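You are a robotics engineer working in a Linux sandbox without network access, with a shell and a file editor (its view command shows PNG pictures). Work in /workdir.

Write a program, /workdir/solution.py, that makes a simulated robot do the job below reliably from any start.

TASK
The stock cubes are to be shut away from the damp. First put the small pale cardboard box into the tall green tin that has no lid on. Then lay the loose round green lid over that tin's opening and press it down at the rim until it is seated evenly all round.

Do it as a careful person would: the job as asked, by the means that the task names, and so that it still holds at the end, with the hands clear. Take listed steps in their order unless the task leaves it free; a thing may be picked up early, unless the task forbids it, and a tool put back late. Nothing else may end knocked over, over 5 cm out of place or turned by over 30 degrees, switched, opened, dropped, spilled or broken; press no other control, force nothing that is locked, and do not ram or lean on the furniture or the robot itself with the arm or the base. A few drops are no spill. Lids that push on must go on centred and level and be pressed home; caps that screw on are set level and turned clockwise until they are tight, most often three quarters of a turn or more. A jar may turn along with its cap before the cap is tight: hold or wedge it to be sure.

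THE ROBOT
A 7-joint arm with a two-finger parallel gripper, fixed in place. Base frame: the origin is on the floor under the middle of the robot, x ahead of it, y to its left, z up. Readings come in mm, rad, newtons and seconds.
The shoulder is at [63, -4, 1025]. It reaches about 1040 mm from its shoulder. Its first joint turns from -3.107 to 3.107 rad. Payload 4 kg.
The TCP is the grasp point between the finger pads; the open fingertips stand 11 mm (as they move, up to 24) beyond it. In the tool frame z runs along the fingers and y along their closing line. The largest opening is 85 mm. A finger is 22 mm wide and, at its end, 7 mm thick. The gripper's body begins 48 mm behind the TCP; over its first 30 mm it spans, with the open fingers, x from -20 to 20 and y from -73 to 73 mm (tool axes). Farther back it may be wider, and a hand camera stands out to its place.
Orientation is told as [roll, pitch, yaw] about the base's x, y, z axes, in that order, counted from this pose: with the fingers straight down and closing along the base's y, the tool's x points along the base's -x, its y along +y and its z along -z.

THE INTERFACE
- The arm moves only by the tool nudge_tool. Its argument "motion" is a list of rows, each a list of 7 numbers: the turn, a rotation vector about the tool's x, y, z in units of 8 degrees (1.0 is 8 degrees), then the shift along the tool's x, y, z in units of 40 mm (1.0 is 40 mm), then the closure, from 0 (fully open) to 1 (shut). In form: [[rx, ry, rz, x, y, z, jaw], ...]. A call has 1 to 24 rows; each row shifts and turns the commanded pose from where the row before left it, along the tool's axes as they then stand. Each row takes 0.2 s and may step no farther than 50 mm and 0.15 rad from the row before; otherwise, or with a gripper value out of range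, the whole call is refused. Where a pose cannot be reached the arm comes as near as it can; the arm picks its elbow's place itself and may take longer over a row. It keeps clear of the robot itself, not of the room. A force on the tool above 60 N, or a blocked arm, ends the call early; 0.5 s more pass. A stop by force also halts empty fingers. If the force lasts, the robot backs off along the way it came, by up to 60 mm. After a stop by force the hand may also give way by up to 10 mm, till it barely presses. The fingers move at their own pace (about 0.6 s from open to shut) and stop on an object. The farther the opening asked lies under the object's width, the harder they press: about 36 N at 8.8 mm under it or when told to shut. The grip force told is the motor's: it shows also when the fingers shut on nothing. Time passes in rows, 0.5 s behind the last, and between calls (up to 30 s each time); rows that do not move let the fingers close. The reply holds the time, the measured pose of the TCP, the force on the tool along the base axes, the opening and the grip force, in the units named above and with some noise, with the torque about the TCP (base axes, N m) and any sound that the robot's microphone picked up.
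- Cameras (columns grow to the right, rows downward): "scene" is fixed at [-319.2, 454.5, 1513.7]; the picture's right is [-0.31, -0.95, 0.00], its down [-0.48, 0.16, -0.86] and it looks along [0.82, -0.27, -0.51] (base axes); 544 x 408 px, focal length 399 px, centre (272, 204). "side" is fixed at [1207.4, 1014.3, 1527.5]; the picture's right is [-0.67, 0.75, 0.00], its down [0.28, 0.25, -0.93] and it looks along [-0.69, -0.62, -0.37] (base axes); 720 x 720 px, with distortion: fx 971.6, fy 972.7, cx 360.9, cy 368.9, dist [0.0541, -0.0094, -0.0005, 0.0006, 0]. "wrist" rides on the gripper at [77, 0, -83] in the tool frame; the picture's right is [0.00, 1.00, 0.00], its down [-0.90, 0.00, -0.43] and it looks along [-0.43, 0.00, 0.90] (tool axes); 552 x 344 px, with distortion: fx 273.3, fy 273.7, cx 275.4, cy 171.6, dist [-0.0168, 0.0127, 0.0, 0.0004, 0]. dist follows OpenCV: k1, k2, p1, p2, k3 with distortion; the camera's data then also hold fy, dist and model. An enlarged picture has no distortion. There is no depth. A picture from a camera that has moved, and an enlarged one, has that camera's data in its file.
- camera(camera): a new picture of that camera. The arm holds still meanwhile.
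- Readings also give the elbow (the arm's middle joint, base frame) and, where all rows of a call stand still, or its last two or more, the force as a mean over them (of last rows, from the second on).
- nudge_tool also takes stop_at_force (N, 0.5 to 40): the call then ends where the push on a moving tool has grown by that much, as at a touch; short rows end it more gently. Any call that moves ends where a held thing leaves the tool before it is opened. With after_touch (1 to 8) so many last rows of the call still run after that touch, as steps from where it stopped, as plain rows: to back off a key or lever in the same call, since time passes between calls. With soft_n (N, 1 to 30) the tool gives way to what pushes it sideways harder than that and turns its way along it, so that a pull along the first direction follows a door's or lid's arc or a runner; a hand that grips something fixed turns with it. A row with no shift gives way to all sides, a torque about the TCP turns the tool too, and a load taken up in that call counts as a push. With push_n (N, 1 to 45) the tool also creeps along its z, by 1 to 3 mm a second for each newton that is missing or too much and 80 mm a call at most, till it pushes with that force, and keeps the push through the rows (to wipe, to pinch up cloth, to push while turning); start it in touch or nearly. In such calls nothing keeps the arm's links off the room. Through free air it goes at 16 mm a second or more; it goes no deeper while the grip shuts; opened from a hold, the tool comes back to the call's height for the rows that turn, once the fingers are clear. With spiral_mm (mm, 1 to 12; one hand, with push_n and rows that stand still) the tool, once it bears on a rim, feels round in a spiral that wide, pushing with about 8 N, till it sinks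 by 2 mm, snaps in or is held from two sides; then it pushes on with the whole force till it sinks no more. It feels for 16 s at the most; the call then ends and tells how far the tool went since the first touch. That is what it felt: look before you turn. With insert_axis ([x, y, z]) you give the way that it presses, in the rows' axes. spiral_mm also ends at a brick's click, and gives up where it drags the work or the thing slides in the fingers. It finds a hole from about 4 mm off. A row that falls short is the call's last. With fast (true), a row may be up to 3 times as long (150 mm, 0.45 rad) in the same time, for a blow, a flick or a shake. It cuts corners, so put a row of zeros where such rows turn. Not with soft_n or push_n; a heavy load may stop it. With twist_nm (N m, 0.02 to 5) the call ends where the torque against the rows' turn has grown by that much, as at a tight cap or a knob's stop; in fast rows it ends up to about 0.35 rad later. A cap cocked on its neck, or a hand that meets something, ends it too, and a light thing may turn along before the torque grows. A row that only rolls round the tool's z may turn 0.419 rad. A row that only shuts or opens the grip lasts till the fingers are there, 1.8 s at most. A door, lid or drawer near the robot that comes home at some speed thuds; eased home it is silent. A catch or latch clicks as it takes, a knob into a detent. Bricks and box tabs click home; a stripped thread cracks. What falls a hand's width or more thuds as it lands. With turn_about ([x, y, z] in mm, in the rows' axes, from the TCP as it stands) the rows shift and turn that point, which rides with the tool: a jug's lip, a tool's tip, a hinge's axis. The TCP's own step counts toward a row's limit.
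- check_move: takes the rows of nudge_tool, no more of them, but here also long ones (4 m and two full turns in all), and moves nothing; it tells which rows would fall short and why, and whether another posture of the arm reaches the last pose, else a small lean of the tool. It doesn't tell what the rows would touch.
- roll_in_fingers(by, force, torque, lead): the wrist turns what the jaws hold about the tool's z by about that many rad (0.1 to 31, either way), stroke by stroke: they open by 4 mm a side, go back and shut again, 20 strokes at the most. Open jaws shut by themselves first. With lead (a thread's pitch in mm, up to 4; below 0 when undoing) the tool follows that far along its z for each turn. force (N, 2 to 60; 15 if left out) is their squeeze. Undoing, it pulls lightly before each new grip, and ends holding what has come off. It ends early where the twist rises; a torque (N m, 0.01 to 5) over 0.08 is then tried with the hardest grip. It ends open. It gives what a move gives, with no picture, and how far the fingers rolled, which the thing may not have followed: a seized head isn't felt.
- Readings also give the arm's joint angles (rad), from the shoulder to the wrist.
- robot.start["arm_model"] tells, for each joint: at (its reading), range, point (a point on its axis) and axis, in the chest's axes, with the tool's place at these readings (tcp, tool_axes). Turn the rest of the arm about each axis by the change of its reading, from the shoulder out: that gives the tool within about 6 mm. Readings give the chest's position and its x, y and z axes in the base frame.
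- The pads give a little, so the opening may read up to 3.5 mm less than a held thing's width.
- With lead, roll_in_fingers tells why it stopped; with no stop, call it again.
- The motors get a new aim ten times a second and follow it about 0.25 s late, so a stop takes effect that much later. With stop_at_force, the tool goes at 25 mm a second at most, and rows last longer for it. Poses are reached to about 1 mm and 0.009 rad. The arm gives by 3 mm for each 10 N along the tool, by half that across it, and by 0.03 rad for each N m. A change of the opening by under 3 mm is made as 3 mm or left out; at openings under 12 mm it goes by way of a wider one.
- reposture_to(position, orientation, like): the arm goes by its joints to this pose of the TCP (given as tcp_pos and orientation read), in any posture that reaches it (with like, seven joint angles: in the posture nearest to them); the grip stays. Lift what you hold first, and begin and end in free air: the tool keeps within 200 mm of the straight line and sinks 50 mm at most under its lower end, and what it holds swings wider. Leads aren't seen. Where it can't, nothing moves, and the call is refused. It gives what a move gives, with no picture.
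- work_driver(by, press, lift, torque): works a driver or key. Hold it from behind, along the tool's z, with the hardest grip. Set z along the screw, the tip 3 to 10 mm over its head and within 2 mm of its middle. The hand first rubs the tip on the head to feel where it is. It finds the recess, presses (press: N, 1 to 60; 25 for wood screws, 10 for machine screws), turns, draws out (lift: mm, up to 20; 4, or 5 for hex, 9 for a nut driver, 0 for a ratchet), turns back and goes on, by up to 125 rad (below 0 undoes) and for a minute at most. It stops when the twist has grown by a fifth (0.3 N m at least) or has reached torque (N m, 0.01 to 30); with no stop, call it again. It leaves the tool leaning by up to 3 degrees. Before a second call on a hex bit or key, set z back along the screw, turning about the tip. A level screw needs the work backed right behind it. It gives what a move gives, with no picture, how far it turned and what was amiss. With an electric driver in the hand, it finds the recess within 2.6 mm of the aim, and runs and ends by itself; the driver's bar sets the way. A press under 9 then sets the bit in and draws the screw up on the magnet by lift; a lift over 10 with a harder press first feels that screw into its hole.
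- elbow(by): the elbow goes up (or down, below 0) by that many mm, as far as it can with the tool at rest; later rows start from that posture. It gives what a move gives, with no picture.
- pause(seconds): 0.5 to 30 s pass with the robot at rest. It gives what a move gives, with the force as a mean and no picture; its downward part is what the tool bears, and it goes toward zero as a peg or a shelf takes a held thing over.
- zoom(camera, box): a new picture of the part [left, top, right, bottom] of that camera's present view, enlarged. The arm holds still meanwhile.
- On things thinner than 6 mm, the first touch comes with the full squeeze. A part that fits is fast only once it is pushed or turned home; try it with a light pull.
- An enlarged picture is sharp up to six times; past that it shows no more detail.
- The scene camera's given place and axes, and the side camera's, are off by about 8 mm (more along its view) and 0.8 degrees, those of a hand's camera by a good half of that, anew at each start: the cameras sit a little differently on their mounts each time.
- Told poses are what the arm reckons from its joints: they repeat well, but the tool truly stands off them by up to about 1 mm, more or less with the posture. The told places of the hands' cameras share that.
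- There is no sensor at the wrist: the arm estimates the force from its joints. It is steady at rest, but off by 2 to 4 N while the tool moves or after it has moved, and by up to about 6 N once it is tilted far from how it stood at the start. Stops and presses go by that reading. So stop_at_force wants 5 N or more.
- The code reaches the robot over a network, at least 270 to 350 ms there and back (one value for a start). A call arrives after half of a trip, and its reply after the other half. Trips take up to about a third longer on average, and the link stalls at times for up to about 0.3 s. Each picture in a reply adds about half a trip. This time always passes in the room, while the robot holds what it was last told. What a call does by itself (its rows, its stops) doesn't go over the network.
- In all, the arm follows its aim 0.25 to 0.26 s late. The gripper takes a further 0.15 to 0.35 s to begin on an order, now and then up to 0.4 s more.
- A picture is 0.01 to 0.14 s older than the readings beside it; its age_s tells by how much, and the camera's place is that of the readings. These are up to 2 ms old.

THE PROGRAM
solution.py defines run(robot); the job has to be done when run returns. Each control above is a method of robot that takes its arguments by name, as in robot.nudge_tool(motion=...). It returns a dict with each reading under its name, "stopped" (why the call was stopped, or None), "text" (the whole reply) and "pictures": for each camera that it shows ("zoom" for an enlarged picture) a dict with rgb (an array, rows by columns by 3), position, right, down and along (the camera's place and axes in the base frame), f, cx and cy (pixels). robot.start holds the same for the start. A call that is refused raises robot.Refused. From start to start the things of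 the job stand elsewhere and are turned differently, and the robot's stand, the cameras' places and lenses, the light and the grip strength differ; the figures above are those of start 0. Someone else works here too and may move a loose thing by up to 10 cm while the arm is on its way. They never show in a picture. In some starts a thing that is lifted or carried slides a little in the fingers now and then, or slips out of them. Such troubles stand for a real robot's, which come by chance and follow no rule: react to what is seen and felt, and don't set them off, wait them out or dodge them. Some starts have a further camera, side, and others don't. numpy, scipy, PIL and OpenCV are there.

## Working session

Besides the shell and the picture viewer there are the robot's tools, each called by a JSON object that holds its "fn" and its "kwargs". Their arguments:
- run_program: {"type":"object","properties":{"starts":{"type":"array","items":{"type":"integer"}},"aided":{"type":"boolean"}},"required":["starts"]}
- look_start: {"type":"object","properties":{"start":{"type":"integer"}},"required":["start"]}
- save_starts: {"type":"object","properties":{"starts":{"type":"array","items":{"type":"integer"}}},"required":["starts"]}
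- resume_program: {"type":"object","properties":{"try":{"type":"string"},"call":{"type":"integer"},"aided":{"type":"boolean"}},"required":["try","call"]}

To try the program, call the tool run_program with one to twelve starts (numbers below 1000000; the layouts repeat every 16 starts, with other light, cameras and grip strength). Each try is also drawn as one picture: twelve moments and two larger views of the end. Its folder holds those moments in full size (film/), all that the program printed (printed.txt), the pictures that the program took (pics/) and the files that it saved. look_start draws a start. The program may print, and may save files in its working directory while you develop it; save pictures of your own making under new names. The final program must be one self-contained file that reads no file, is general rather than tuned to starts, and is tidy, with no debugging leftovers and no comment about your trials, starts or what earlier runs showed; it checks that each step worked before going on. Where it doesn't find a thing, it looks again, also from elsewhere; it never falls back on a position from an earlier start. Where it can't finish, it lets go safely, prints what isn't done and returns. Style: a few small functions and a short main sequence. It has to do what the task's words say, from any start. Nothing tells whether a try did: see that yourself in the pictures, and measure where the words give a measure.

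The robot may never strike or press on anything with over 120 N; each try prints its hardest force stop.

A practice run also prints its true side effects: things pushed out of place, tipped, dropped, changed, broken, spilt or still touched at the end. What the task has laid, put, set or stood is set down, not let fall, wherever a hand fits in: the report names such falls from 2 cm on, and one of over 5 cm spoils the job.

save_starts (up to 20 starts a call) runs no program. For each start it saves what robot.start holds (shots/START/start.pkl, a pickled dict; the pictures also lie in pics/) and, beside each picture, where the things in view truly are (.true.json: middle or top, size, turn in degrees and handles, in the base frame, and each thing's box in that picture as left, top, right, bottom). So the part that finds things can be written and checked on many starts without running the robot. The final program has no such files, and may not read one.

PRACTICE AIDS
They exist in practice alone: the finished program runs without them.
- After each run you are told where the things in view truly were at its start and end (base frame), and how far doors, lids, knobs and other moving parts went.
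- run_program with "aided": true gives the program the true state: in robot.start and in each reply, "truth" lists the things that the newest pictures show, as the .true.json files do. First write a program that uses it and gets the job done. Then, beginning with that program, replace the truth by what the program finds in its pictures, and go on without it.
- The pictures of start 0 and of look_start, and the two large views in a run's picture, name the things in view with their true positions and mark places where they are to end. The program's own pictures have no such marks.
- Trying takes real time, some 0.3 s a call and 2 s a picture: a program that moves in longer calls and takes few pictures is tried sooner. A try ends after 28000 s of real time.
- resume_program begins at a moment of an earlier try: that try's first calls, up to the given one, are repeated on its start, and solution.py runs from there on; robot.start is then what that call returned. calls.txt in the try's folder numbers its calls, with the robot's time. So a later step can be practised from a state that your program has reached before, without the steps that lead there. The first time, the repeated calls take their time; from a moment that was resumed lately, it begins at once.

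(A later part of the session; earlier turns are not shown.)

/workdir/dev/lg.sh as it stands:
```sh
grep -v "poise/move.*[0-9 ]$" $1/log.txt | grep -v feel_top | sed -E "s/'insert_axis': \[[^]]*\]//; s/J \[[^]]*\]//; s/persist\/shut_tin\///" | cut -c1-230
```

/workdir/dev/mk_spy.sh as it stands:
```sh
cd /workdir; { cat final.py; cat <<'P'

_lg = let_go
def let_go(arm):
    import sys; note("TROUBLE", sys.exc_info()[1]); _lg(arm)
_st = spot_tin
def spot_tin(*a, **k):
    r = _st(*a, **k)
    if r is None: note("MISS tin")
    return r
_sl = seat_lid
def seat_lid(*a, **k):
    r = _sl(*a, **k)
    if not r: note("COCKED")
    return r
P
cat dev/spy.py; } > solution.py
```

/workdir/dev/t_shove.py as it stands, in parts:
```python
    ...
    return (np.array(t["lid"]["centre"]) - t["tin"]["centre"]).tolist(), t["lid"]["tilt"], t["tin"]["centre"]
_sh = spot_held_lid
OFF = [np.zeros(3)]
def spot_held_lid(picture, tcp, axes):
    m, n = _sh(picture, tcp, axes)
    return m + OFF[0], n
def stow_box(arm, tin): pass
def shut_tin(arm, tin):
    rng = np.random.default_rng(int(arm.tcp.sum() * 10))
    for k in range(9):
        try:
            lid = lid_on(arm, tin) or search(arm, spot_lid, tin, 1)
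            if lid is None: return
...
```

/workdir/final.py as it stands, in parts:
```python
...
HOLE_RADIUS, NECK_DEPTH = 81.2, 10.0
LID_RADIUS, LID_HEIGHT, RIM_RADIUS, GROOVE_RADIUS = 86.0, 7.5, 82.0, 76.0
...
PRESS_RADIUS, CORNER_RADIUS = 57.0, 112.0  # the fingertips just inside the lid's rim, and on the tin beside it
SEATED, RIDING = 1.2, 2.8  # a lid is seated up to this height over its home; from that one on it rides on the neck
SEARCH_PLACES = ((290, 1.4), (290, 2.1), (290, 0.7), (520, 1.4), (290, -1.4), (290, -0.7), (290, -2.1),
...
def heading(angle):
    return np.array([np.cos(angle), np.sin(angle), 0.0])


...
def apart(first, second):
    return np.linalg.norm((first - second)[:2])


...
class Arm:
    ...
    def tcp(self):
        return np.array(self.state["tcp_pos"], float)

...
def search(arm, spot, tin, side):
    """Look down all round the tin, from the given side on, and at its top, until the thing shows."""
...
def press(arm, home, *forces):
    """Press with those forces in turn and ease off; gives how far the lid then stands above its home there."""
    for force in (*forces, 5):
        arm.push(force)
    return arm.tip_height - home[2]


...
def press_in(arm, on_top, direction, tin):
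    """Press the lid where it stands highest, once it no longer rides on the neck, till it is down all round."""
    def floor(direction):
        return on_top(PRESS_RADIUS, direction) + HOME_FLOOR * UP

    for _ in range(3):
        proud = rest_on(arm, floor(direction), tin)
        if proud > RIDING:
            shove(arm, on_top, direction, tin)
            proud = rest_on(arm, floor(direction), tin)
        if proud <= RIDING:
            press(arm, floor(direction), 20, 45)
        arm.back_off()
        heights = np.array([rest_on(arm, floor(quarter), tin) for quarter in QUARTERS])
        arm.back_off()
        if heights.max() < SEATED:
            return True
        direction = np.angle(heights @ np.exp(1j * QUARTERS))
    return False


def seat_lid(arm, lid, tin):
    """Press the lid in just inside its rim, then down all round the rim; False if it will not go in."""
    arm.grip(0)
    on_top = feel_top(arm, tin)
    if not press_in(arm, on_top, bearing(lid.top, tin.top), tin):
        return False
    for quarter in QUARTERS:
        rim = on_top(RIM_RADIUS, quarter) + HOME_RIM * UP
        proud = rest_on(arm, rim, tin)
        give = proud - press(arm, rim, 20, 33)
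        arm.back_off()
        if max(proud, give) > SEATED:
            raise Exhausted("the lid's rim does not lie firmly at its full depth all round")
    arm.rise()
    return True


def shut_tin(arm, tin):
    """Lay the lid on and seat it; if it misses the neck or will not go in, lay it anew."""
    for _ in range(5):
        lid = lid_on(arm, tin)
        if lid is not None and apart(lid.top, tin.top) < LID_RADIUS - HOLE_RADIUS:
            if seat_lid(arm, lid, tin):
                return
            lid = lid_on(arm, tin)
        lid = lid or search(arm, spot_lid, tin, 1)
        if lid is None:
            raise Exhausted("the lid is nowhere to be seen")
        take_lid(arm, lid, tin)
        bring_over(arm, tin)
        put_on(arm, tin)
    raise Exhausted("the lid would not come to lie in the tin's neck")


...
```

```bash
cd /workdir && python3 dev/seatstats.py 121; for s in 5160 4149; do echo == $s; sh dev/lg.sh runs/121_start$s | grep -B4 -A4 "60 N" | cut -c1-200; done; echo == 4157; sh dev/lg.sh runs/121_start4157 | sed -n 14,40p | cut -c1-220; grep -c TROUBLE runs/121_start*/log.txt
```

```text
121_start4149  |f 1.1 >f-0.1 |f 0.1 |f 0.1 |f-0.2 |f-0.0 |-0.2 >-0.1 |-0.1 >-0.1 |-0.1 >-0.1 |-0.2 >-0.2
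121_start4153  |f 1.9 >f 0.4 |f-0.4 |f 0.2 |f 0.2 |f 0.1 |-0.5 >-0.9 |-0.0 > 0.1 |-0.2 >-0.1 | 0.1 >-0.1
121_start5160  |f 1.8 >f 0.2 |f 0.5 |f 0.3 |f 0.0 |f 0.1 | 0.2 > 0.2 |-0.1 >-0.1 |-0.2 >-0.2 | 0.2 > 0.0
121_start5164  |f 1.4 >f-0.1 |f 0.2 |f 0.2 |f 0.2 |f 0.0 | 0.1 > 0.1 | 0.1 > 0.1 |-0.1 >-0.1 | 0.2 > 0.2
121_start5165  |f 1.4 >f 0.1 |f 0.1 |f 0.0 |f 0.2 |f 0.2 | 0.0 > 0.1 |-0.1 >-0.1 |-0.0 >-0.1 |-0.1 >-0.1
121_start5166  |f 1.4 >f 0.2 |f 0.1 |f 0.0 |f 0.0 |f-0.1 |-0.2 >-0.3 | 0.1 > 0.2 |-0.0 >-0.0 |-0.2 >-0.2
121_start5167  |f 1.4 >f 0.4 |f 0.3 |f 0.2 |f-0.2 |f 0.1 | 0.3 > 0.4 | 0.2 > 0.2 |-0.0 >-0.0 |-0.1 > 0.0
121_start5168  |f 1.1 >f 0.0 |f 0.2 |f 0.2 |f-0.1 |f-0.2 |-0.4 >-0.3 | 0.3 > 0.3 |-0.4 >-0.3 | 0.0 >-0.1
121_start5169  |f 1.5 >f 0.1 |f 0.2 |f-0.1 |f-0.0 |f 0.0 | 0.1 > 0.1 | 0.1 > 0.1 |-0.2 >-0.2 |-0.1 >-0.1
121_start5170  |f 1.0 >f 0.1 |f 0.1 |f 0.5 |f 0.0 |f-0.1 | 0.1 > 0.1 | 0.1 > 0.2 |-0.1 >-0.1 |-0.3 >-0.3
121_start5171  |f 1.6 >f 0.1 |f 0.0 |f 0.1 |f 0.1 |f 0.1 |-0.1 >-0.2 |-0.1 >-0.1 | 0.1 > 0.2 |-0.2 >-0.3
== 5160
67 lid_on/look_down/look camera {'camera': 'wrist'}  [('box', [464.0, 356.0, 760.0], 140.0, 0), ('tin', [507.0, 330.0, 894.0], -22.0, 0), ('lid', [507.0, 330.0, 1068.0], -128.0, 0)]
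68 135.7 seat_lid/seat_lid/grip nudge {'motion': 5} [490.9, 309.4, 1235.1] [0.159, 0.0, -0.934] F [-2.2, -0.6, -1.8] gap 0.0 31.9   
96 197.3 seat_lid/seat_lid/press_in/rest_on nudge {'motion': 10} [478.5, 378.0, 1088.2] [-0.001, 0.003, -2.551] F [-0.6, 0.2, 5.1] gap 0.0 29.8   
97 199.7 seat_lid/seat_lid/press_in/press/push nudge {'motion': 8, 'push_n': 20, } [478.3, 377.6, 1087.0] [-0.004, 0.014, -2.552] F [-1.4, -1.0, 20.9] gap 0.0 30.2   
98 201.1 seat_lid/seat_lid/press_in/press/push nudge {'motion': 8, 'push_n': 45, } [478.6, 378.0, 1087.0] [-0.003, 0.023, -2.552] F [-0.3, -0.3, 1.6] gap 0.0 29.6  stopped in row 4: the force on the t
99 203.6 seat_lid/seat_lid/press_in/press/push nudge {'motion': 8, 'push_n': 5, } [478.5, 378.0, 1086.8] [-0.003, 0.025, -2.552] F [0.1, 0.3, 5.8] gap 0.0 29.9   
100 205.2 seat_lid/seat_lid/press_in/back_off nudge {'motion': 4} [477.7, 376.7, 1131.2] [-0.003, 0.021, -2.552] F [-0.3, 0.9, -2.9] gap 0.0 31.8   ['heard: snap']
104 212.6 seat_lid/seat_lid/press_in/rest_on nudge {'motion': 10} [566.5, 329.8, 1086.6] [0.018, 0.007, -1.571] F [1.0, -2.0, 3.5] gap 0.0 29.7   
109 222.7 seat_lid/seat_lid/press_in/rest_on nudge {'motion': 11} [509.6, 386.7, 1086.5] [-0.007, 0.005, 3.142] F [0.9, 1.1, 4.0] gap 0.0 29.3   
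== 4149
66 lid_on/look_down/look camera {'camera': 'wrist'}  [('box', [464.0, 283.0, 760.0], -36.0, 0), ('tin', [467.0, 281.0, 894.0], -56.0, 0), ('lid', [467.0, 281.0, 1068.0], -131.0, 0)]
67 131.6 seat_lid/seat_lid/grip nudge {'motion': 5} [458.5, 266.0, 1236.5] [0.098, -0.004, -0.967] F [-0.8, 1.3, 1.1] gap 0.0 31.0   
92 189.9 seat_lid/seat_lid/press_in/rest_on nudge {'motion': 10} [508.1, 242.6, 1088.3] [0.003, 0.004, -2.353] F [-0.3, 0.4, 9.3] gap 0.0 33.4   
93 192.4 seat_lid/seat_lid/press_in/press/push nudge {'motion': 8, 'push_n': 20, } [508.3, 242.7, 1087.5] [0.005, 0.009, -2.355] F [-1.3, -0.2, 20.3] gap 0.0 32.9   
94 193.9 seat_lid/seat_lid/press_in/press/push nudge {'motion': 8, 'push_n': 45, } [508.8, 242.8, 1087.3] [0.006, 0.014, -2.355] F [-1.0, 0.5, 4.2] gap 0.0 32.8  stopped in row 4: the force on the too
95 196.3 seat_lid/seat_lid/press_in/press/push nudge {'motion': 8, 'push_n': 5, } [508.7, 242.8, 1087.3] [0.007, 0.016, -2.356] F [-0.2, 0.5, 5.0] gap 0.0 32.7   
96 197.9 seat_lid/seat_lid/press_in/back_off nudge {'motion': 4} [507.4, 242.9, 1133.4] [0.007, 0.016, -2.354] F [0.5, 1.7, 0.0] gap 0.0 30.8   ['heard: snap']
100 205.3 seat_lid/seat_lid/press_in/rest_on nudge {'motion': 10} [524.8, 283.4, 1087.3] [0.002, 0.002, -1.574] F [-0.9, 0.5, 6.4] gap 0.0 32.6   
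104 214.1 seat_lid/seat_lid/press_in/rest_on nudge {'motion': 10} [467.9, 339.8, 1087.3] [0.002, 0.005, -3.138] F [-0.2, 0.5, 6.4] gap 0.0 33.0   
== 4157
14 35.4 persist/survey/calibrate/aim/travel/move elbow {'by': 100} [536.6, 265.4, 1173.3] [-0.028, -0.01, 1.583] F [0.1, -0.5, -0.2] gap 85.2 0.0   ['out of reach, approached as far as the arm can: row 1']
15 persist/survey/calibrate/look camera {'camera': 'wrist'}  [('box', [587.0, 24.0, 756.0], -62.0, 0), ('tin', [507.0, 244.0, 894.0], -54.0, 0)]
16 37.9 persist/stow_box/grip nudge {'motion': 5} [536.6, 265.4, 1173.2] [-0.028, -0.01, 1.583] F [0.1, -0.6, -0.2] gap 85.2 0.0   
17 40.6 persist/stow_box/search/aim/travel/move nudge {'motion': 9} [633.1, -37.8, 1218.4] [-0.155, 0.112, 2.227] F [0.2, 0.2, -0.2] gap 85.2 0.1   
18 persist/stow_box/search/look camera {'camera': 'wrist'}  [('box', [587.0, 24.0, 756.0], -62.0, 0), ('tin', [507.0, 244.0, 894.0], -54.0, 0)]
19 43.0 persist/stow_box/take_box/close_in/hover/travel/move nudge {'motion': 3} [588.8, 22.1, 1168.6] [-0.002, 0.003, 2.061] F [0.5, -1.0, 0.4] gap 85.2 0.0   
20 44.2 persist/stow_box/take_box/close_in/hover/travel/move elbow {'by': 100} [589.1, 22.1, 1168.1] [0.0, 0.002, 2.061] F [0.3, -1.1, 0.1] gap 85.2 0.0   ['out of reach, approached as far as the arm can: row 1']
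21 46.6 persist/stow_box/take_box/close_in/hover/travel/move nudge {'motion': 8} [588.4, 21.8, 866.2] [0.002, 0.0, 2.063] F [-0.9, 0.3, -1.0] gap 85.2 0.1   
22 persist/stow_box/take_box/close_in/look camera {'camera': 'wrist'}  [('box', [587.0, 24.0, 756.0], -62.0, 0), ('tin', [507.0, 244.0, 894.0], -54.0, 0)]
23 49.9 persist/stow_box/take_box/grip nudge {'motion': 5} [588.4, 21.9, 866.7] [0.0, 0.002, 2.063] F [-0.8, 0.5, -0.8] gap 56.1 0.0   
24 51.2 persist/stow_box/take_box/move nudge {'motion': 2} [590.0, 19.5, 821.6] [0.005, -0.002, 2.056] F [-0.8, 0.5, -0.7] gap 56.1 0.1   
25 54.4 persist/stow_box/take_box/touch nudge {'motion': 12, 'stop_at_force': 6} [591.7, 19.2, 777.1] [0.004, 0.0, 2.056] F [0.1, 0.4, 0.7] gap 56.1 0.1   
26 57.0 persist/stow_box/take_box/take/grip nudge {'motion': 5} [591.7, 19.4, 777.9] [0.004, 0.0, 2.056] F [0.2, 0.4, 0.8] gap 23.7 13.2   
27 61.1 persist/stow_box/take_box/rise/move nudge {'motion': 16} [591.4, 18.3, 1168.0] [0.004, 0.0, 2.054] F [0.5, -0.6, -1.1] gap 14.1 0.1  stopped in row 16: the held thing left the tool; the commanded pose is ['heard:
   # TROUBLE the load slipped out of the fingers
28 63.1 persist/let_go/let_go/release/grip nudge {'motion': 5} [591.3, 18.3, 1168.0] [0.004, 0.0, 2.054] F [0.3, -0.5, -1.1] gap 25.5 0.1   
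29 65.8 persist/stow_box/grip nudge {'motion': 5} [591.3, 18.3, 1168.0] [0.004, 0.0, 2.054] F [0.3, -0.5, -1.0] gap 85.2 0.1   
30 67.2 persist/stow_box/search/aim/travel/move nudge {'motion': 3} [633.1, -37.4, 1218.8] [-0.155, 0.112, 2.232] F [-0.1, 1.5, -1.2] gap 85.2 0.2   
31 persist/stow_box/search/look camera {'camera': 'wrist'}  [('box', [587.0, 24.0, 756.0], -62.0, 0), ('tin', [507.0, 244.0, 894.0], -54.0, 0)]
32 69.6 persist/stow_box/take_box/close_in/hover/travel/move nudge {'motion': 3} [589.8, 21.1, 1167.9] [0.005, 0.007, 2.058] F [1.3, -1.4, 0.3] gap 85.2 0.0   
33 72.2 persist/stow_box/take_box/close_in/hover/travel/move nudge {'motion': 8} [591.1, 23.0, 867.1] [-0.004, 0.0, 2.059] F [0.8, -0.1, -0.6] gap 85.2 0.1   
34 persist/stow_box/take_box/close_in/look camera {'camera': 'wrist'}  [('box', [587.0, 24.0, 756.0], -62.0, 0), ('tin', [507.0, 244.0, 894.0], -54.0, 0)]
35 75.2 persist/stow_box/take_box/grip nudge {'motion': 5} [590.8, 23.2, 866.9] [-0.009, -0.005, 2.059] F [0.1, -0.4, -0.8] gap 56.4 0.1   
36 76.5 persist/stow_box/take_box/move nudge {'motion': 2} [590.8, 20.3, 821.7] [0.005, 0.0, 2.06] F [0.0, -0.1, 0.1] gap 56.4 0.0   
37 79.7 persist/stow_box/take_box/touch nudge {'motion': 12, 'stop_at_force': 6} [590.4, 20.2, 777.0] [0.005, 0.0, 2.06] F [0.7, 0.1, -0.6] gap 56.4 0.1   
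38 82.0 persist/stow_box/take_box/take/grip nudge {'motion': 5} [590.4, 20.2, 777.4] [0.005, 0.0, 2.06] F [0.7, 0.0, -0.6] gap 23.7 12.8   
39 85.3 persist/stow_box/take_box/rise/move nudge {'motion': 16} [591.2, 20.4, 1045.8] [0.005, 0.002, 2.058] F [-0.7, 0.1, 0.4] gap 17.1 0.1  stopped in row 12: the held thing left the tool; the commanded pose is ['heard
runs/121_start4149/log.txt:0
runs/121_start4153/log.txt:1
runs/121_start4157/log.txt:5
runs/121_start5160/log.txt:0
runs/121_start5164/log.txt:0
runs/121_start5165/log.txt:5
runs/121_start5166/log.txt:0
runs/121_start5167/log.txt:0
runs/121_start5168/log.txt:0
runs/121_start5169/log.txt:3
runs/121_start5170/log.txt:0
runs/121_start5171/log.txt:0
```

View /workdir/runs/121_start4157/film.png

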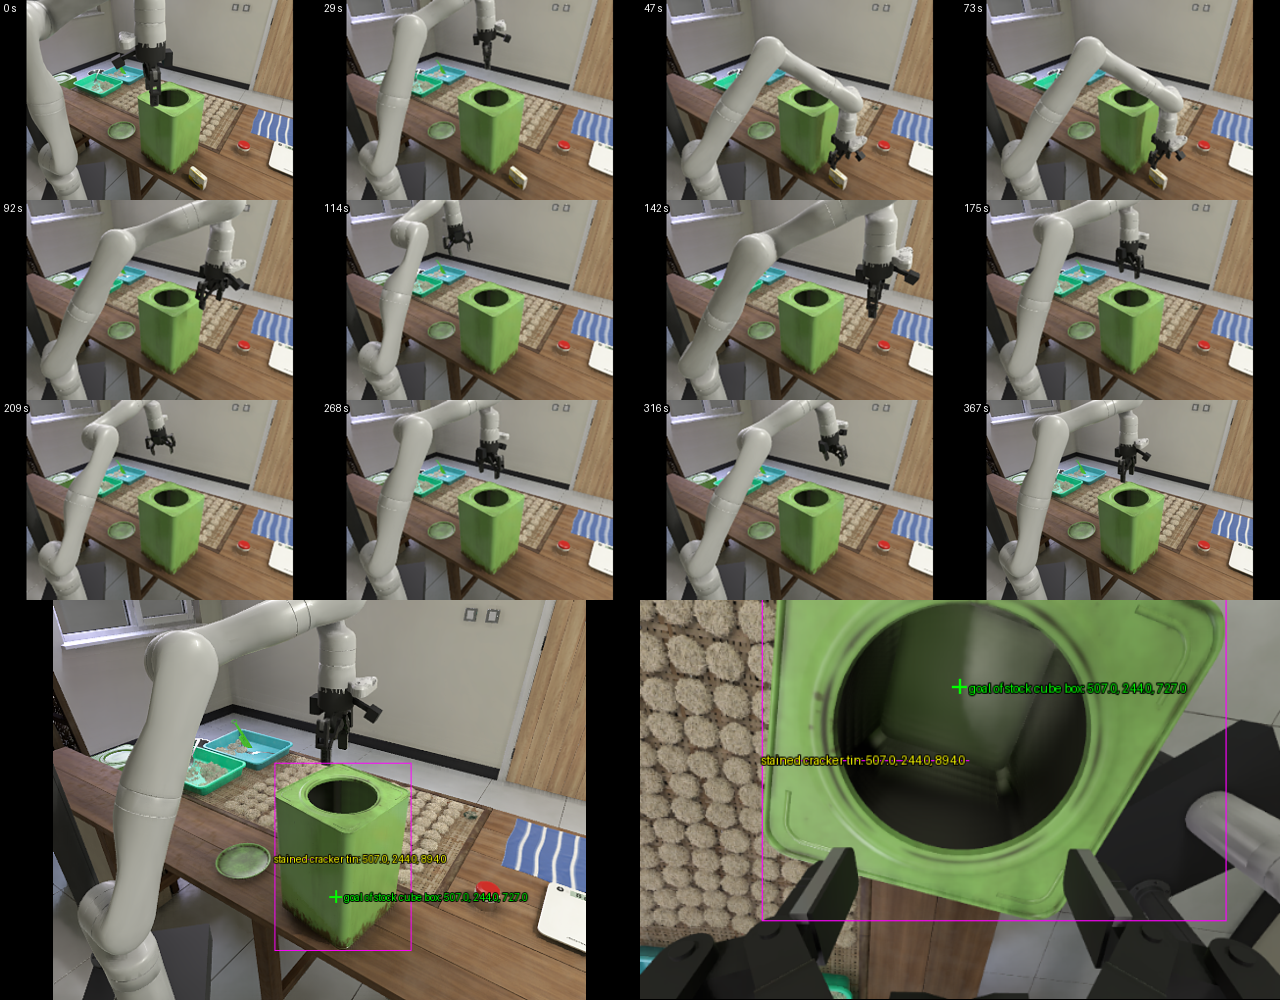

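```bash
cd /workdir && grep -l "box is nowhere" runs/*/printed.txt; cat > dev/boxslips.py <<'E'
import glob,re,numpy as np,pickle,os
for d in sorted(glob.glob('runs/*_start*'),key=lambda s:int(s.split('/')[1].split('_')[0])):
    if not os.path.exists(d+'/log.txt'): continue
    L=open(d+'/log.txt').read().split('\n'); last=None; g=None
    for i,l in enumerate(L):
        m=re.search(r"\('box', (\[[^]]*\]), ([-\d.]+), ([-\d.]+)",l)
        if m: last=eval(m.group(1))
        if 'take_box/take/grip' in l or ('take_box' in l and '/take/' in l): g=re.search(r"gap ([\d.]+) ([\d.]+)",l).groups()
        if 'stow_box' in l and 'left the tool' in l:
            p=eval(re.search(r"\} (\[[^]]*\])",l).group(1)); nxt=None
            for k in L[i+1:]:
                m=re.search(r"\('box', (\[[^]]*\]), ([-\d.]+), ([-\d.]+)",k)
                if m: nxt=eval(m.group(1)); break
            print(d[5:].ljust(16),l.split()[2][-34:].ljust(35),g,'from',last,'at',np.round(p),'->',nxt, None if nxt is None else round(np.hypot(nxt[0]-p[0],nxt[1]-p[1])))
E
python3 dev/boxslips.py; cat runs/*/log.txt | grep -c "take_box/take/grip"
```

```text
runs/121_start4157/printed.txt
030_start28      stow_box/take_box/rise/move         None from [631.0, 129.0, 756.0] at [633. 127. 868.] -> None None
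031_start28      ersist/stow_box/take_box/rise/move  ('23.6', '23.7') from [631.0, 129.0, 756.0] at [635. 125. 869.] -> [626.0, 126.0, 756.0] 9
032_start25      ersist/stow_box/take_box/rise/move  ('23.7', '18.3') from [798.0, 116.0, 756.0] at [ 798.  116. 1126.] -> [901.0, 179.0, 732.0] 121
061_start40      ersist/stow_box/take_box/rise/move  ('23.8', '19.6') from [687.0, 169.0, 756.0] at [ 686.  170. 1069.] -> [687.0, 170.0, 756.0] 1
061_start40      ersist/stow_box/take_box/rise/move  ('23.8', '19.1') from [687.0, 170.0, 756.0] at [686. 171. 883.] -> [697.0, 186.0, 756.0] 18
061_start40      ersist/stow_box/take_box/rise/move  ('23.8', '19.7') from [697.0, 186.0, 756.0] at [697. 186. 882.] -> [705.0, 196.0, 756.0] 13
061_start40      ersist/stow_box/take_box/rise/move  ('23.8', '19.6') from [705.0, 196.0, 756.0] at [ 704.  197. 1036.] -> [781.0, 222.0, 732.0] 81
061_start44      ersist/stow_box/take_box/rise/move  ('23.7', '21.8') from [631.0, 129.0, 756.0] at [ 637.  127. 1130.] -> [658.0, 172.0, 732.0] 50
061_start44      ersist/stow_box/take_box/rise/move  ('71.5', '21.3') from [658.0, 172.0, 732.0] at [659. 171. 848.] -> [657.0, 172.0, 732.0] 3
079_start63      ersist/stow_box/take_box/rise/move  ('23.9', '12.5') from [637.0, 173.0, 756.0] at [ 639.  172. 1167.] -> [684.0, 179.0, 756.0] 46
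079_start63      ersist/stow_box/take_box/rise/move  ('23.5', '12.1') from [684.0, 179.0, 756.0] at [686. 175. 881.] -> [688.0, 175.0, 756.0] 2
079_start56      ersist/stow_box/take_box/rise/move  ('23.6', '30.4') from [687.0, 169.0, 756.0] at [688. 167. 997.] -> [686.0, 166.0, 756.0] 2
083_start58      ersist/stow_box/take_box/rise/move  ('23.9', '15.1') from [710.0, 215.0, 758.0] at [710. 212. 874.] -> [708.0, 205.0, 758.0] 8
083_start35      ersist/stow_box/take_box/rise/move  ('23.7', '20.0') from [598.0, 64.0, 756.0] at [ 604.   65. 1155.] -> [665.0, 72.0, 756.0] 61
083_start63      ersist/stow_box/take_box/rise/move  ('23.9', '12.2') from [637.0, 173.0, 756.0] at [640. 170. 930.] -> [664.0, 154.0, 756.0] 29
083_start63      ersist/stow_box/take_box/rise/move  ('23.9', '11.6') from [664.0, 154.0, 756.0] at [ 665.  153. 1040.] -> [665.0, 153.0, 756.0] 0
083_start63      ersist/stow_box/take_box/rise/move  ('23.9', '11.2') from [665.0, 153.0, 756.0] at [667. 152. 926.] -> [687.0, 142.0, 756.0] 22
084_start40      ersist/stow_box/take_box/rise/move  ('24.2', '19.3') from [687.0, 169.0, 756.0] at [ 685.  168. 1112.] -> [687.0, 168.0, 756.0] 2
084_start44      ersist/stow_box/take_box/rise/move  ('23.7', '24.5') from [631.0, 129.0, 756.0] at [636. 127. 886.] -> [632.0, 130.0, 756.0] 5
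085_start35      ersist/stow_box/take_box/rise/move  ('23.9', '20.0') from [598.0, 64.0, 756.0] at [604.  63. 880.] -> [598.0, 64.0, 756.0] 6
085_start69      ersist/stow_box/take_box/rise/move  ('23.6', '31.2') from [583.0, 63.0, 756.0] at [ 583.   59. 1113.] -> [583.0, 61.0, 756.0] 2
085_start40      ersist/stow_box/take_box/rise/move  ('23.8', '18.7') from [687.0, 169.0, 756.0] at [686. 169. 880.] -> [688.0, 169.0, 756.0] 2
085_start40      ersist/stow_box/take_box/rise/move  ('23.8', '19.4') from [688.0, 169.0, 756.0] at [686. 169. 948.] -> [687.0, 167.0, 756.0] 2
085_start40      ersist/stow_box/take_box/rise/move  ('23.8', '19.5') from [687.0, 167.0, 756.0] at [686. 168. 881.] -> [688.0, 167.0, 756.0] 2
085_start40      ersist/stow_box/take_box/rise/move  ('23.8', '19.0') from [688.0, 167.0, 756.0] at [687. 168. 868.] -> [691.0, 173.0, 756.0] 7
085_start40      ersist/stow_box/take_box/rise/move  ('23.8', '19.1') from [691.0, 173.0, 756.0] at [687. 170. 874.] -> [691.0, 176.0, 756.0] 7
085_start40      ersist/stow_box/take_box/rise/move  ('23.8', '19.5') from [691.0, 176.0, 756.0] at [691. 178. 919.] -> [703.0, 194.0, 756.0] 20
085_start72      ersist/stow_box/take_box/rise/move  ('23.8', '36.0') from [687.0, 169.0, 756.0] at [688. 170. 892.] -> [687.0, 169.0, 756.0] 1
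085_start72      ersist/stow_box/take_box/rise/move  ('23.8', '35.1') from [687.0, 169.0, 756.0] at [687. 169. 892.] -> [691.0, 175.0, 756.0] 7
085_start72      ersist/stow_box/take_box/rise/move  ('23.8', '35.5') from [691.0, 175.0, 756.0] at [690. 174. 983.] -> [698.0, 190.0, 756.0] 17
086_start85      ersist/stow_box/take_box/rise/move  ('23.9', '12.4') from [583.0, 63.0, 756.0] at [585.  60. 968.] -> [575.0, 8.0, 732.0] 53
087_start92      ersist/stow_box/take_box/rise/move  ('23.7', '21.4') from [631.0, 129.0, 756.0] at [636. 126. 882.] -> [645.0, 122.0, 756.0] 10
087_start92      ersist/stow_box/take_box/rise/move  ('23.9', '21.2') from [645.0, 122.0, 756.0] at [649. 119. 868.] -> [648.0, 116.0, 756.0] 3
087_start92      persist/stow_box/put_in/touch       ('23.9', '21.0') from [451.0, 308.0, 1161.0] at [ 463.  309. 1101.] -> [511.0, 275.0, 736.0] 59
087_start94      ersist/stow_box/take_box/rise/move  ('24.0', '20.3') from [760.0, 213.0, 756.0] at [762. 213. 906.] -> [769.0, 217.0, 756.0] 8
087_start94      ersist/stow_box/take_box/rise/move  ('24.0', '19.6') from [769.0, 217.0, 756.0] at [772. 217. 894.] -> [770.0, 217.0, 756.0] 2
090_start1105    ersist/stow_box/take_box/rise/move  ('73.6', '29.2') from [673.0, 248.0, 732.0] at [674. 245. 834.] -> [671.0, 251.0, 732.0] 7
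104_start2119    _box/put_in/locate/aim/travel/move  ('23.8', '33.9') from [683.0, 219.0, 756.0] at [ 607.  282. 1183.] -> [730.0, 335.0, 735.0] 134
104_start2121    ersist/stow_box/take_box/rise/move  ('23.6', '18.8') from [798.0, 116.0, 756.0] at [794. 120. 996.] -> [841.0, 155.0, 732.0] 59
104_start2121    ersist/stow_box/take_box/rise/move  ('72.8', '19.1') from [841.0, 155.0, 732.0] at [842. 156. 848.] -> [843.0, 158.0, 732.0] 2
104_start2121    ersist/stow_box/take_box/rise/move  ('73.9', '25.1') from [843.0, 158.0, 732.0] at [844. 158. 843.] -> [846.0, 162.0, 732.0] 5
104_start2121    ersist/stow_box/take_box/rise/move  ('72.0', '18.3') from [860.0, 76.0, 732.0] at [860.  76. 875.] -> [863.0, 73.0, 732.0] 4
105_start98      ersist/stow_box/take_box/rise/move  ('23.9', '13.0') from [576.0, 213.0, 756.0] at [581. 211. 911.] -> [576.0, 215.0, 756.0] 6
105_start2121    ersist/stow_box/take_box/rise/move  ('23.6', '18.7') from [798.0, 116.0, 756.0] at [ 794.  120. 1107.] -> [894.0, 167.0, 732.0] 111
106_start2113    ersist/stow_box/take_box/rise/move  ('23.7', '19.6') from [660.0, 154.0, 756.0] at [662. 153. 881.] -> [657.0, 153.0, 756.0] 5
106_start2119    ersist/stow_box/take_box/rise/move  ('23.8', '34.0') from [683.0, 219.0, 756.0] at [ 687.  220. 1138.] -> [732.0, 279.0, 735.0] 74
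106_start2119    persist/stow_box/put_in/touch       ('71.3', '26.2') from [348.0, 370.0, 1207.0] at [ 364.  375. 1072.] -> [352.0, 367.0, 736.0] 14
106_start98      ersist/stow_box/take_box/rise/move  ('23.9', '13.0') from [576.0, 213.0, 756.0] at [ 580.  210. 1003.] -> [606.0, 259.0, 732.0] 55
106_start2121    ersist/stow_box/take_box/rise/move  ('23.6', '19.3') from [798.0, 116.0, 756.0] at [801. 116. 895.] -> [815.0, 111.0, 756.0] 14
106_start2121    ersist/stow_box/take_box/rise/move  ('23.6', '18.6') from [815.0, 111.0, 756.0] at [816. 111. 882.] -> [840.0, 166.0, 732.0] 60
110_start4157    ersist/stow_box/take_box/rise/move  ('23.7', '12.9') from [587.0, 24.0, 756.0] at [591.  20. 925.] -> [604.0, 2.0, 756.0] 22
110_start4157    ersist/stow_box/take_box/rise/move  ('24.0', '12.9') from [604.0, 2.0, 756.0] at [609.  -1. 948.] -> [605.0, 4.0, 756.0] 6
110_start4157    ersist/stow_box/take_box/rise/move  ('23.7', '13.3') from [605.0, 4.0, 756.0] at [ 6.100e+02 -1.000e+00  1.002e+03] -> [606.0, 5.0, 756.0] 8
110_start4157    ersist/stow_box/take_box/rise/move  ('24.0', '13.0') from [606.0, 5.0, 756.0] at [ 610.   -0. 1016.] -> [607.0, 6.0, 756.0] 7
114_start5161    ersist/stow_box/take_box/rise/move  ('23.5', '19.9') from [798.0, 116.0, 756.0] at [ 800.  116. 1169.] -> [870.0, 112.0, 732.0] 70
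114_start5161    ersist/stow_box/take_box/rise/move  ('72.4', '20.6') from [870.0, 112.0, 732.0] at [ 871.  112. 1018.] -> [869.0, 113.0, 732.0] 3
114_start5161    ersist/stow_box/take_box/rise/move  ('72.4', '20.5') from [869.0, 113.0, 732.0] at [869. 112. 855.] -> [868.0, 119.0, 732.0] 7
114_start3128    _box/put_in/locate/aim/travel/move  ('23.6', '41.3') from [687.0, 169.0, 756.0] at [ 644.  217. 1182.] -> [693.0, 232.0, 756.0] 51
121_start4157    ersist/stow_box/take_box/rise/move  ('23.7', '13.2') from [587.0, 24.0, 756.0] at [ 591.   18. 1168.] -> [587.0, 24.0, 756.0] 7
121_start4157    ersist/stow_box/take_box/rise/move  ('23.7', '12.8') from [587.0, 24.0, 756.0] at [ 591.   20. 1046.] -> [534.0, -60.0, 12.0] 99
121_start5165    ersist/stow_box/take_box/rise/move  ('23.7', '36.2') from [587.0, 24.0, 756.0] at [588.  21. 961.] -> [588.0, 25.0, 756.0] 4
121_start5165    ersist/stow_box/take_box/rise/move  ('23.7', '36.3') from [588.0, 25.0, 756.0] at [ 589.   22. 1084.] -> [598.0, 8.0, 756.0] 17
121_start5165    _box/put_in/locate/aim/travel/move  ('23.7', '36.2') from [598.0, 8.0, 756.0] at [ 589.   43. 1177.] -> [605.0, 17.0, 756.0] 31
121_start5165    ersist/stow_box/take_box/rise/move  ('23.7', '36.2') from [605.0, 17.0, 756.0] at [ 606.   13. 1137.] -> [605.0, 20.0, 756.0] 7
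121_start5165    ersist/stow_box/take_box/rise/move  ('23.7', '36.4') from [605.0, 20.0, 756.0] at [606.  18. 880.] -> [604.0, 20.0, 756.0] 3
121_start5169    ersist/stow_box/take_box/rise/move  ('23.9', '13.1') from [660.0, 154.0, 756.0] at [663. 153. 868.] -> [665.0, 157.0, 756.0] 4
121_start5169    ersist/stow_box/take_box/rise/move  ('23.9', '14.0') from [665.0, 157.0, 756.0] at [669. 156. 876.] -> [668.0, 158.0, 756.0] 2
121_start5169    ersist/stow_box/take_box/rise/move  ('23.9', '12.8') from [668.0, 158.0, 756.0] at [ 673.  156. 1059.] -> [670.0, 156.0, 756.0] 3
259
```

```bash
cd /workdir && ls shots | head -40; cat shots/0/*scene*.true.json 2>/dev/null | head -60; ls shots/0 shots/0/pics 2>/dev/null
```

```text
0
1
10
11
12
13
14
15
2
3
4
5
6
7
8
9
shots/0:
pics
start.pkl

shots/0/pics:
000_scene.json
000_scene.png
000_scene.true.json
000_side.json
000_side.png
000_side.true.json
000_wrist.json
000_wrist.png
000_wrist.true.json
```

```bash
cd /workdir && python3 - <<'E'
s=open('final.py').read()
s=s.replace("press(arm, floor(direction), 20, 45)","press(arm, floor(direction), 20, 32, 42)")
s=s.replace("press(arm, rim, 20, 33)","press(arm, rim, 20, 32)")
s=s.replace('''        if lid is not None and apart(lid.top, tin.top) < LID_RADIUS - HOLE_RADIUS:
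''','''        covers_opening = lid is not None and apart(lid.top, tin.top) < LID_RADIUS - HOLE_RADIUS
        if covers_opening:
''')
s=s.replace("SEATED, RIDING = 1.2, 2.8  # a lid is seated up to this height over its home; from that one on it rides on the neck",
"SEATED, RIDING = 1.2, 2.8  # heights over its home: the most for a seated lid, the least for one riding on the neck")
open('final.py','w').write(s)
E
awk 'length>120' final.py; sh dev/mk_spy.sh; python3 - <<'E'
s=open('/workdir/solution.py').read()
patch='''
_sh = spot_held_lid
_n = [0]
def spot_held_lid(picture, tcp, axes):
    m, n = _sh(picture, tcp, axes); _n[0] += 1
    rng = np.random.default_rng(int(tcp.sum() * 10))
    return m + (_n[0] == 1) * rng.uniform(2, 3.5) * heading(rng.uniform(0, 7)), n
def stow_box(arm, tin): pass

_lg = let_go
'''
s=s.replace("\n_lg = let_go\n",patch,1)
open('/workdir/solution.py','w').write(s); import ast; ast.parse(s)
E
```

```text
(no output)
```

{"fn": "run_program", "kwargs": {"starts": [5160,5161,5162,5163,5164,5166,5167,5168,5170,5171,4149,4139], "aided": true}}

```text
start 5160: the program ran to its end; ended at 289 s after 139 calls; force stops 0; side effects: none; picture: runs/122_start5160/film.png
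truly, at the start (base frame, mm): stock cube box middle [687.0, 169.0, 756.0], turned -117.0 degrees; stained cracker tin middle [507.0, 330.0, 894.0], turned -22.0 degrees
truly, at the end (base frame, mm): stock cube box middle [687.0, 169.0, 756.0], turned -117.0 degrees; stained cracker tin middle [507.0, 330.0, 894.0], turned -22.0 degrees; stained tin lid middle [507.0, 330.0, 1066.0], turned -128.0 degrees
The box is in the tin, and the lid is seated all round.

start 5161: the program ran to its end; ended at 361 s after 169 calls; force stops 0; side effects: none; picture: runs/122_start5161/film.png
truly, at the start (base frame, mm): stock cube box middle [798.0, 116.0, 756.0], turned -28.0 degrees; stained cracker tin middle [566.0, 330.0, 895.0], turned -54.0 degrees
truly, at the end (base frame, mm): stock cube box middle [798.0, 116.0, 756.0], turned -28.0 degrees; stained cracker tin middle [566.0, 330.0, 895.0], turned -54.0 degrees; stained tin lid middle [564.0, 329.0, 1068.0], turned -132.0 degrees
truly, parts that move: dial turns from 0 (shut) to 355 (open) degrees: 0 at the start, 0 to 0 on the way, 0 at the end
The box is in the tin, and the lid is seated all round.

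start 5162: the program ran to its end; ended at 326 s after 151 calls; force stops 0; side effects: none; picture: runs/122_start5162/film.png
truly, at the start (base frame, mm): stock cube box middle [710.0, 215.0, 758.0], turned -75.0 degrees; stained cracker tin middle [432.0, 276.0, 894.0], turned 46.0 degrees
truly, at the end (base frame, mm): stock cube box middle [710.0, 215.0, 758.0], turned -75.0 degrees; stained cracker tin middle [432.0, 277.0, 894.0], turned 46.0 degrees; stained tin lid middle [433.0, 277.0, 1066.0], turned -128.0 degrees
The box is in the tin, and the lid is seated all round.

start 5163: the program ran to its end; ended at 353 s after 160 calls; force stops 0; side effects: none; picture: runs/122_start5163/film.png
truly, at the start (base frame, mm): stock cube box middle [716.0, 1.0, 756.0], turned -83.0 degrees; stained cracker tin middle [595.0, 293.0, 895.0], turned -60.0 degrees
truly, at the end (base frame, mm): stock cube box middle [716.0, 1.0, 756.0], turned -83.0 degrees; stained cracker tin middle [595.0, 293.0, 895.0], turned -60.0 degrees; stained tin lid middle [594.0, 291.0, 1068.0], turned -137.0 degrees
truly, parts that move: dial turns from 0 (shut) to 355 (open) degrees: 0 at the start, 0 to 0 on the way, 0 at the end
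The box is in the tin, and the lid is seated all round.

start 5164: the program ran to its end; ended at 272 s after 134 calls; force stops 0; side effects: none; picture: runs/122_start5164/film.png
truly, at the start (base frame, mm): stock cube box middle [631.0, 129.0, 756.0], turned 152.0 degrees; stained cracker tin middle [462.0, 310.0, 894.0], turned 86.0 degrees
truly, at the end (base frame, mm): stock cube box middle [631.0, 129.0, 756.0], turned 152.0 degrees; stained cracker tin middle [462.0, 310.0, 894.0], turned 86.0 degrees; stained tin lid middle [462.0, 311.0, 1066.0], turned -128.0 degrees
The box is in the tin, and the lid is seated all round.

start 5166: the program ran to its end; ended at 297 s after 137 calls; force stops 0; side effects: none; picture: runs/122_start5166/film.png
truly, at the start (base frame, mm): stock cube box middle [760.0, 213.0, 756.0], turned -159.0 degrees; stained cracker tin middle [418.0, 346.0, 894.0], turned 83.0 degrees
truly, at the end (base frame, mm): stock cube box middle [760.0, 213.0, 756.0], turned -159.0 degrees; stained cracker tin middle [418.0, 346.0, 894.0], turned 83.0 degrees; stained tin lid middle [418.0, 346.0, 1066.0], turned -121.0 degrees
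The box is in the tin, and the lid is seated all round.

start 5167: the program ran to its end; ended at 296 s after 134 calls; force stops 1, the hardest at 60 N; side effects: none; picture: runs/122_start5167/film.png
truly, at the start (base frame, mm): stock cube box middle [637.0, 173.0, 756.0], turned 145.0 degrees; stained cracker tin middle [465.0, 342.0, 894.0], turned -31.0 degrees
truly, at the end (base frame, mm): stock cube box middle [637.0, 173.0, 756.0], turned 145.0 degrees; stained cracker tin middle [465.0, 342.0, 894.0], turned -30.0 degrees; stained tin lid middle [466.0, 343.0, 1066.0], turned -125.0 degrees
The box is in the tin, and the lid is seated all round.

start 5168: the program ran to its end; ended at 272 s after 123 calls; force stops 0; side effects: none; picture: runs/122_start5168/film.png
truly, at the start (base frame, mm): stock cube box middle [550.0, 127.0, 756.0], turned -119.0 degrees; stained cracker tin middle [482.0, 329.0, 895.0], turned -65.0 degrees
truly, at the end (base frame, mm): stock cube box middle [550.0, 127.0, 756.0], turned -119.0 degrees; stained cracker tin middle [482.0, 329.0, 895.0], turned -65.0 degrees; stained tin lid middle [481.0, 328.0, 1068.0], turned -127.0 degrees
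The box is in the tin, and the lid is seated all round.

start 5170: the program ran to its end; ended at 278 s after 135 calls; force stops 1, the hardest at 60 N; side effects: none; picture: runs/122_start5170/film.png
truly, at the start (base frame, mm): stock cube box middle [576.0, 213.0, 756.0], turned -34.0 degrees; stained cracker tin middle [453.0, 382.0, 894.0], turned 135.0 degrees
truly, at the end (base frame, mm): stock cube box middle [576.0, 213.0, 756.0], turned -34.0 degrees; stained cracker tin middle [453.0, 382.0, 894.0], turned 135.0 degrees; stained tin lid middle [453.0, 382.0, 1066.0], turned -120.0 degrees
The box is in the tin, and the lid is seated all round.

start 5171: the program ran to its end; ended at 293 s after 135 calls; force stops 0; side effects: none; picture: runs/122_start5171/film.png
truly, at the start (base frame, mm): stock cube box middle [598.0, 64.0, 756.0], turned 178.0 degrees; stained cracker tin middle [453.0, 247.0, 894.0], turned 165.0 degrees
truly, at the end (base frame, mm): stock cube box middle [598.0, 64.0, 756.0], turned 178.0 degrees; stained cracker tin middle [454.0, 247.0, 894.0], turned 165.0 degrees; stained tin lid middle [454.0, 247.0, 1066.0], turned -133.0 degrees
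The box is in the tin, and the lid is seated all round.

start 4149: the program ran to its end; ended at 266 s after 123 calls; force stops 0; side effects: none; picture: runs/122_start4149/film.png
truly, at the start (base frame, mm): stock cube box middle [583.0, 63.0, 756.0], turned -57.0 degrees; stained cracker tin middle [467.0, 281.0, 894.0], turned -56.0 degrees
truly, at the end (base frame, mm): stock cube box middle [583.0, 63.0, 756.0], turned -57.0 degrees; stained cracker tin middle [468.0, 281.0, 894.0], turned -56.0 degrees; stained tin lid middle [468.0, 281.0, 1066.0], turned -130.0 degrees
truly, parts that move: dial turns from 0 (shut) to 355 (open) degrees: 0 at the start, 0 to 0 on the way, 0 at the end
The box is in the tin, and the lid is seated all round.

start 4139: the program ran to its end; ended at 338 s after 153 calls; force stops 0; side effects: none; picture: runs/122_start4139/film.png
truly, at the start (base frame, mm): stock cube box middle [716.0, 1.0, 756.0], turned -83.0 degrees; stained cracker tin middle [595.0, 293.0, 895.0], turned -60.0 degrees
truly, at the end (base frame, mm): stock cube box middle [716.0, 1.0, 756.0], turned -83.0 degrees; stained cracker tin middle [595.0, 293.0, 895.0], turned -60.0 degrees; stained tin lid middle [594.0, 292.0, 1068.0], turned -137.0 degrees
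truly, parts that move: dial turns from 0 (shut) to 355 (open) degrees: 0 at the start, 0 to 0 on the way, 0 at the end
The box is in the tin, and the lid is seated all round.
```

```bash
cd /workdir && python3 dev/seatstats.py 122; grep -c "shove" runs/122_start*/log.txt; for s in 5167 5170; do echo == $s; sh dev/lg.sh runs/122_start$s | grep -B4 -A3 "60 N" | cut -c1-200; done; grep -h "heard: snap" runs/122_start*/log.txt | awk '{print $3}' | sort | uniq -c
```

```text
122_start4139  |f 2.0 >f 0.4 |f-0.7 |f 0.1 |f 0.1 |f 0.6 |-0.8 >-1.1 |-0.3 >-0.1 |-0.1 >-0.1 | 0.1 > 0.2
122_start4149  |f 1.4 >f-0.3 |f-0.1 |f-0.0 |f-0.3 |f-0.1 |-0.1 >-0.2 |-0.2 >-0.1 |-0.2 >-0.2 |-0.5 >-0.4
122_start5160  |f 4.8 |f 2.0 >f 0.1 |f 0.3 |f 0.5 |f 0.1 |f 0.2 |-0.0 >-0.1 | 0.0 > 0.0 |-0.2 >-0.2 | 0.0 > 0.0
122_start5161  |f 4.4 |f 2.1 >f 0.4 |f-0.0 |f 0.1 |f 0.2 |f 0.5 |-0.5 >-0.6 |-0.4 >-0.3 |-0.1 >-0.1 | 0.4 > 0.4
122_start5162  |f 4.8 |f 0.3 >f-0.2 |f 0.0 |f 0.2 |f-0.2 |f 0.1 |-0.0 >-0.0 |-0.2 >-0.2 |-0.0 >-0.0 |-0.1 >-0.0
122_start5163  |f 1.8 >f-0.0 |f-0.2 |f 0.1 |f 0.0 |f 0.3 |-0.8 >-0.7 |-0.5 >-0.0 |-0.1 >-0.2 |-0.1 > 0.0
122_start5164  |f 1.4 >f 0.0 |f 0.2 |f 0.2 |f-0.0 |f-0.0 |-0.1 >-0.1 |-0.0 >-0.1 |-0.2 >-0.1 |-0.0 >-0.0
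122_start5166  |f 4.9 |f 1.1 >f-0.1 |f-0.0 |f 0.1 |f-0.0 |f-0.0 |-0.1 > 0.0 |-0.3 >-0.3 |-0.2 >-0.2 |-0.1 >-0.1
122_start5167  |f 4.5 |f 0.9 >f 0.0 |f 0.2 |f-0.0 |f 0.2 |f-0.0 | 0.2 > 0.3 | 0.2 > 0.2 | 0.2 > 0.2 | 0.1 > 0.2
122_start5168  |f 1.9 >f 0.5 |f 0.3 |f 0.2 |f-0.0 |f 0.2 | 0.1 >-0.1 | 0.2 > 0.3 |-0.1 >-0.1 | 0.1 >-0.1
122_start5170  |f 4.2 |f 0.7 >f-0.0 |f 0.2 |f 0.1 |f-0.2 |f-0.1 |-0.0 >-0.1 | 0.2 > 0.1 |-0.2 >-0.2 |-0.2 >-0.2
122_start5171  |f 4.4 |f 0.6 >f-0.2 |f 0.2 |f-0.0 |f-0.2 |f-0.1 |-0.3 >-0.3 |-0.3 >-0.3 |-0.1 > 0.0 |-0.4 >-0.4
runs/122_start4139/log.txt:0
runs/122_start4149/log.txt:0
runs/122_start5160/log.txt:6
runs/122_start5161/log.txt:6
runs/122_start5162/log.txt:6
runs/122_start5163/log.txt:0
runs/122_start5164/log.txt:0
runs/122_start5166/log.txt:6
runs/122_start5167/log.txt:6
runs/122_start5168/log.txt:0
runs/122_start5170/log.txt:6
runs/122_start5171/log.txt:6
== 5167
74 163.7 seat_lid/seat_lid/press_in/shove nudge {'motion': 6} [406.5, 268.4, 1118.3] [0.002, 0.002, 2.465] F [-0.5, 0.8, 0.3] gap 0.0 25.2   
78 169.9 seat_lid/seat_lid/press_in/rest_on nudge {'motion': 10} [431.1, 298.8, 1088.1] [-0.009, -0.003, 2.473] F [-0.8, -0.3, 8.1] gap 0.0 34.6   
79 172.3 seat_lid/seat_lid/press_in/press/push nudge {'motion': 8, 'push_n': 20, } [431.1, 298.7, 1087.6] [-0.017, -0.003, 2.473] F [-3.0, -1.5, 20.5] gap 0.0 34.7   
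80 174.8 seat_lid/seat_lid/press_in/press/push nudge {'motion': 8, 'push_n': 32, } [430.9, 298.5, 1087.4] [-0.026, 0.0, 2.473] F [-3.1, -2.1, 33.0] gap 0.0 34.8   
81 176.2 seat_lid/seat_lid/press_in/press/push nudge {'motion': 8, 'push_n': 42, } [431.4, 298.4, 1087.3] [-0.028, 0.0, 2.473] F [-1.5, 0.1, 3.5] gap 0.0 25.8  stopped in row 3: the force on the tool 
82 178.7 seat_lid/seat_lid/press_in/press/push nudge {'motion': 8, 'push_n': 5, } [431.4, 298.3, 1087.3] [-0.03, 0.0, 2.473] F [-1.5, 0.1, 5.6] gap 0.0 34.5   
83 180.4 seat_lid/seat_lid/press_in/back_off nudge {'motion': 4} [430.6, 297.4, 1133.9] [-0.028, 0.0, 2.473] F [-2.4, -1.5, 0.3] gap 0.0 25.2   
87 190.8 seat_lid/seat_lid/press_in/rest_on nudge {'motion': 10} [523.4, 343.5, 1087.2] [0.003, 0.007, -1.571] F [-0.4, 1.7, 5.2] gap 0.0 34.6   
== 5170
75 154.3 seat_lid/seat_lid/press_in/shove nudge {'motion': 6} [370.1, 430.9, 1119.1] [0.002, -0.002, -2.112] F [0.8, -0.3, -2.8] gap 0.0 23.7   
79 160.4 seat_lid/seat_lid/press_in/rest_on nudge {'motion': 10} [403.9, 410.2, 1087.9] [0.0, 0.012, -2.109] F [1.4, -1.9, 7.7] gap 0.0 20.2   
80 162.8 seat_lid/seat_lid/press_in/press/push nudge {'motion': 8, 'push_n': 20, } [403.8, 410.1, 1087.6] [0.002, 0.021, -2.107] F [2.4, -0.4, 20.1] gap 0.0 19.7   
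81 165.3 seat_lid/seat_lid/press_in/press/push nudge {'motion': 8, 'push_n': 32, } [403.6, 410.0, 1087.4] [0.003, 0.028, -2.107] F [1.7, -2.0, 31.3] gap 0.0 20.5   
82 166.7 seat_lid/seat_lid/press_in/press/push nudge {'motion': 8, 'push_n': 42, } [403.7, 410.3, 1087.5] [0.005, 0.028, -2.107] F [2.0, -2.0, -0.1] gap 0.0 19.9  stopped in row 3: the force on the to
83 169.1 seat_lid/seat_lid/press_in/press/push nudge {'motion': 8, 'push_n': 5, } [403.8, 410.1, 1087.4] [0.007, 0.03, -2.107] F [2.3, -1.2, 4.8] gap 0.0 19.8   
84 170.7 seat_lid/seat_lid/press_in/back_off nudge {'motion': 4} [402.9, 409.3, 1130.8] [0.005, 0.028, -2.106] F [2.4, -1.2, -0.9] gap 0.0 23.1   
88 177.6 seat_lid/seat_lid/press_in/rest_on nudge {'motion': 10} [509.3, 381.4, 1087.1] [0.004, 0.002, -1.567] F [1.8, -1.6, 4.5] gap 0.0 20.4   
     10 persist/shut_tin/seat_lid/seat_lid/press_in/back_off
      2 persist/shut_tin/seat_lid/seat_lid/press_in/press/push
```

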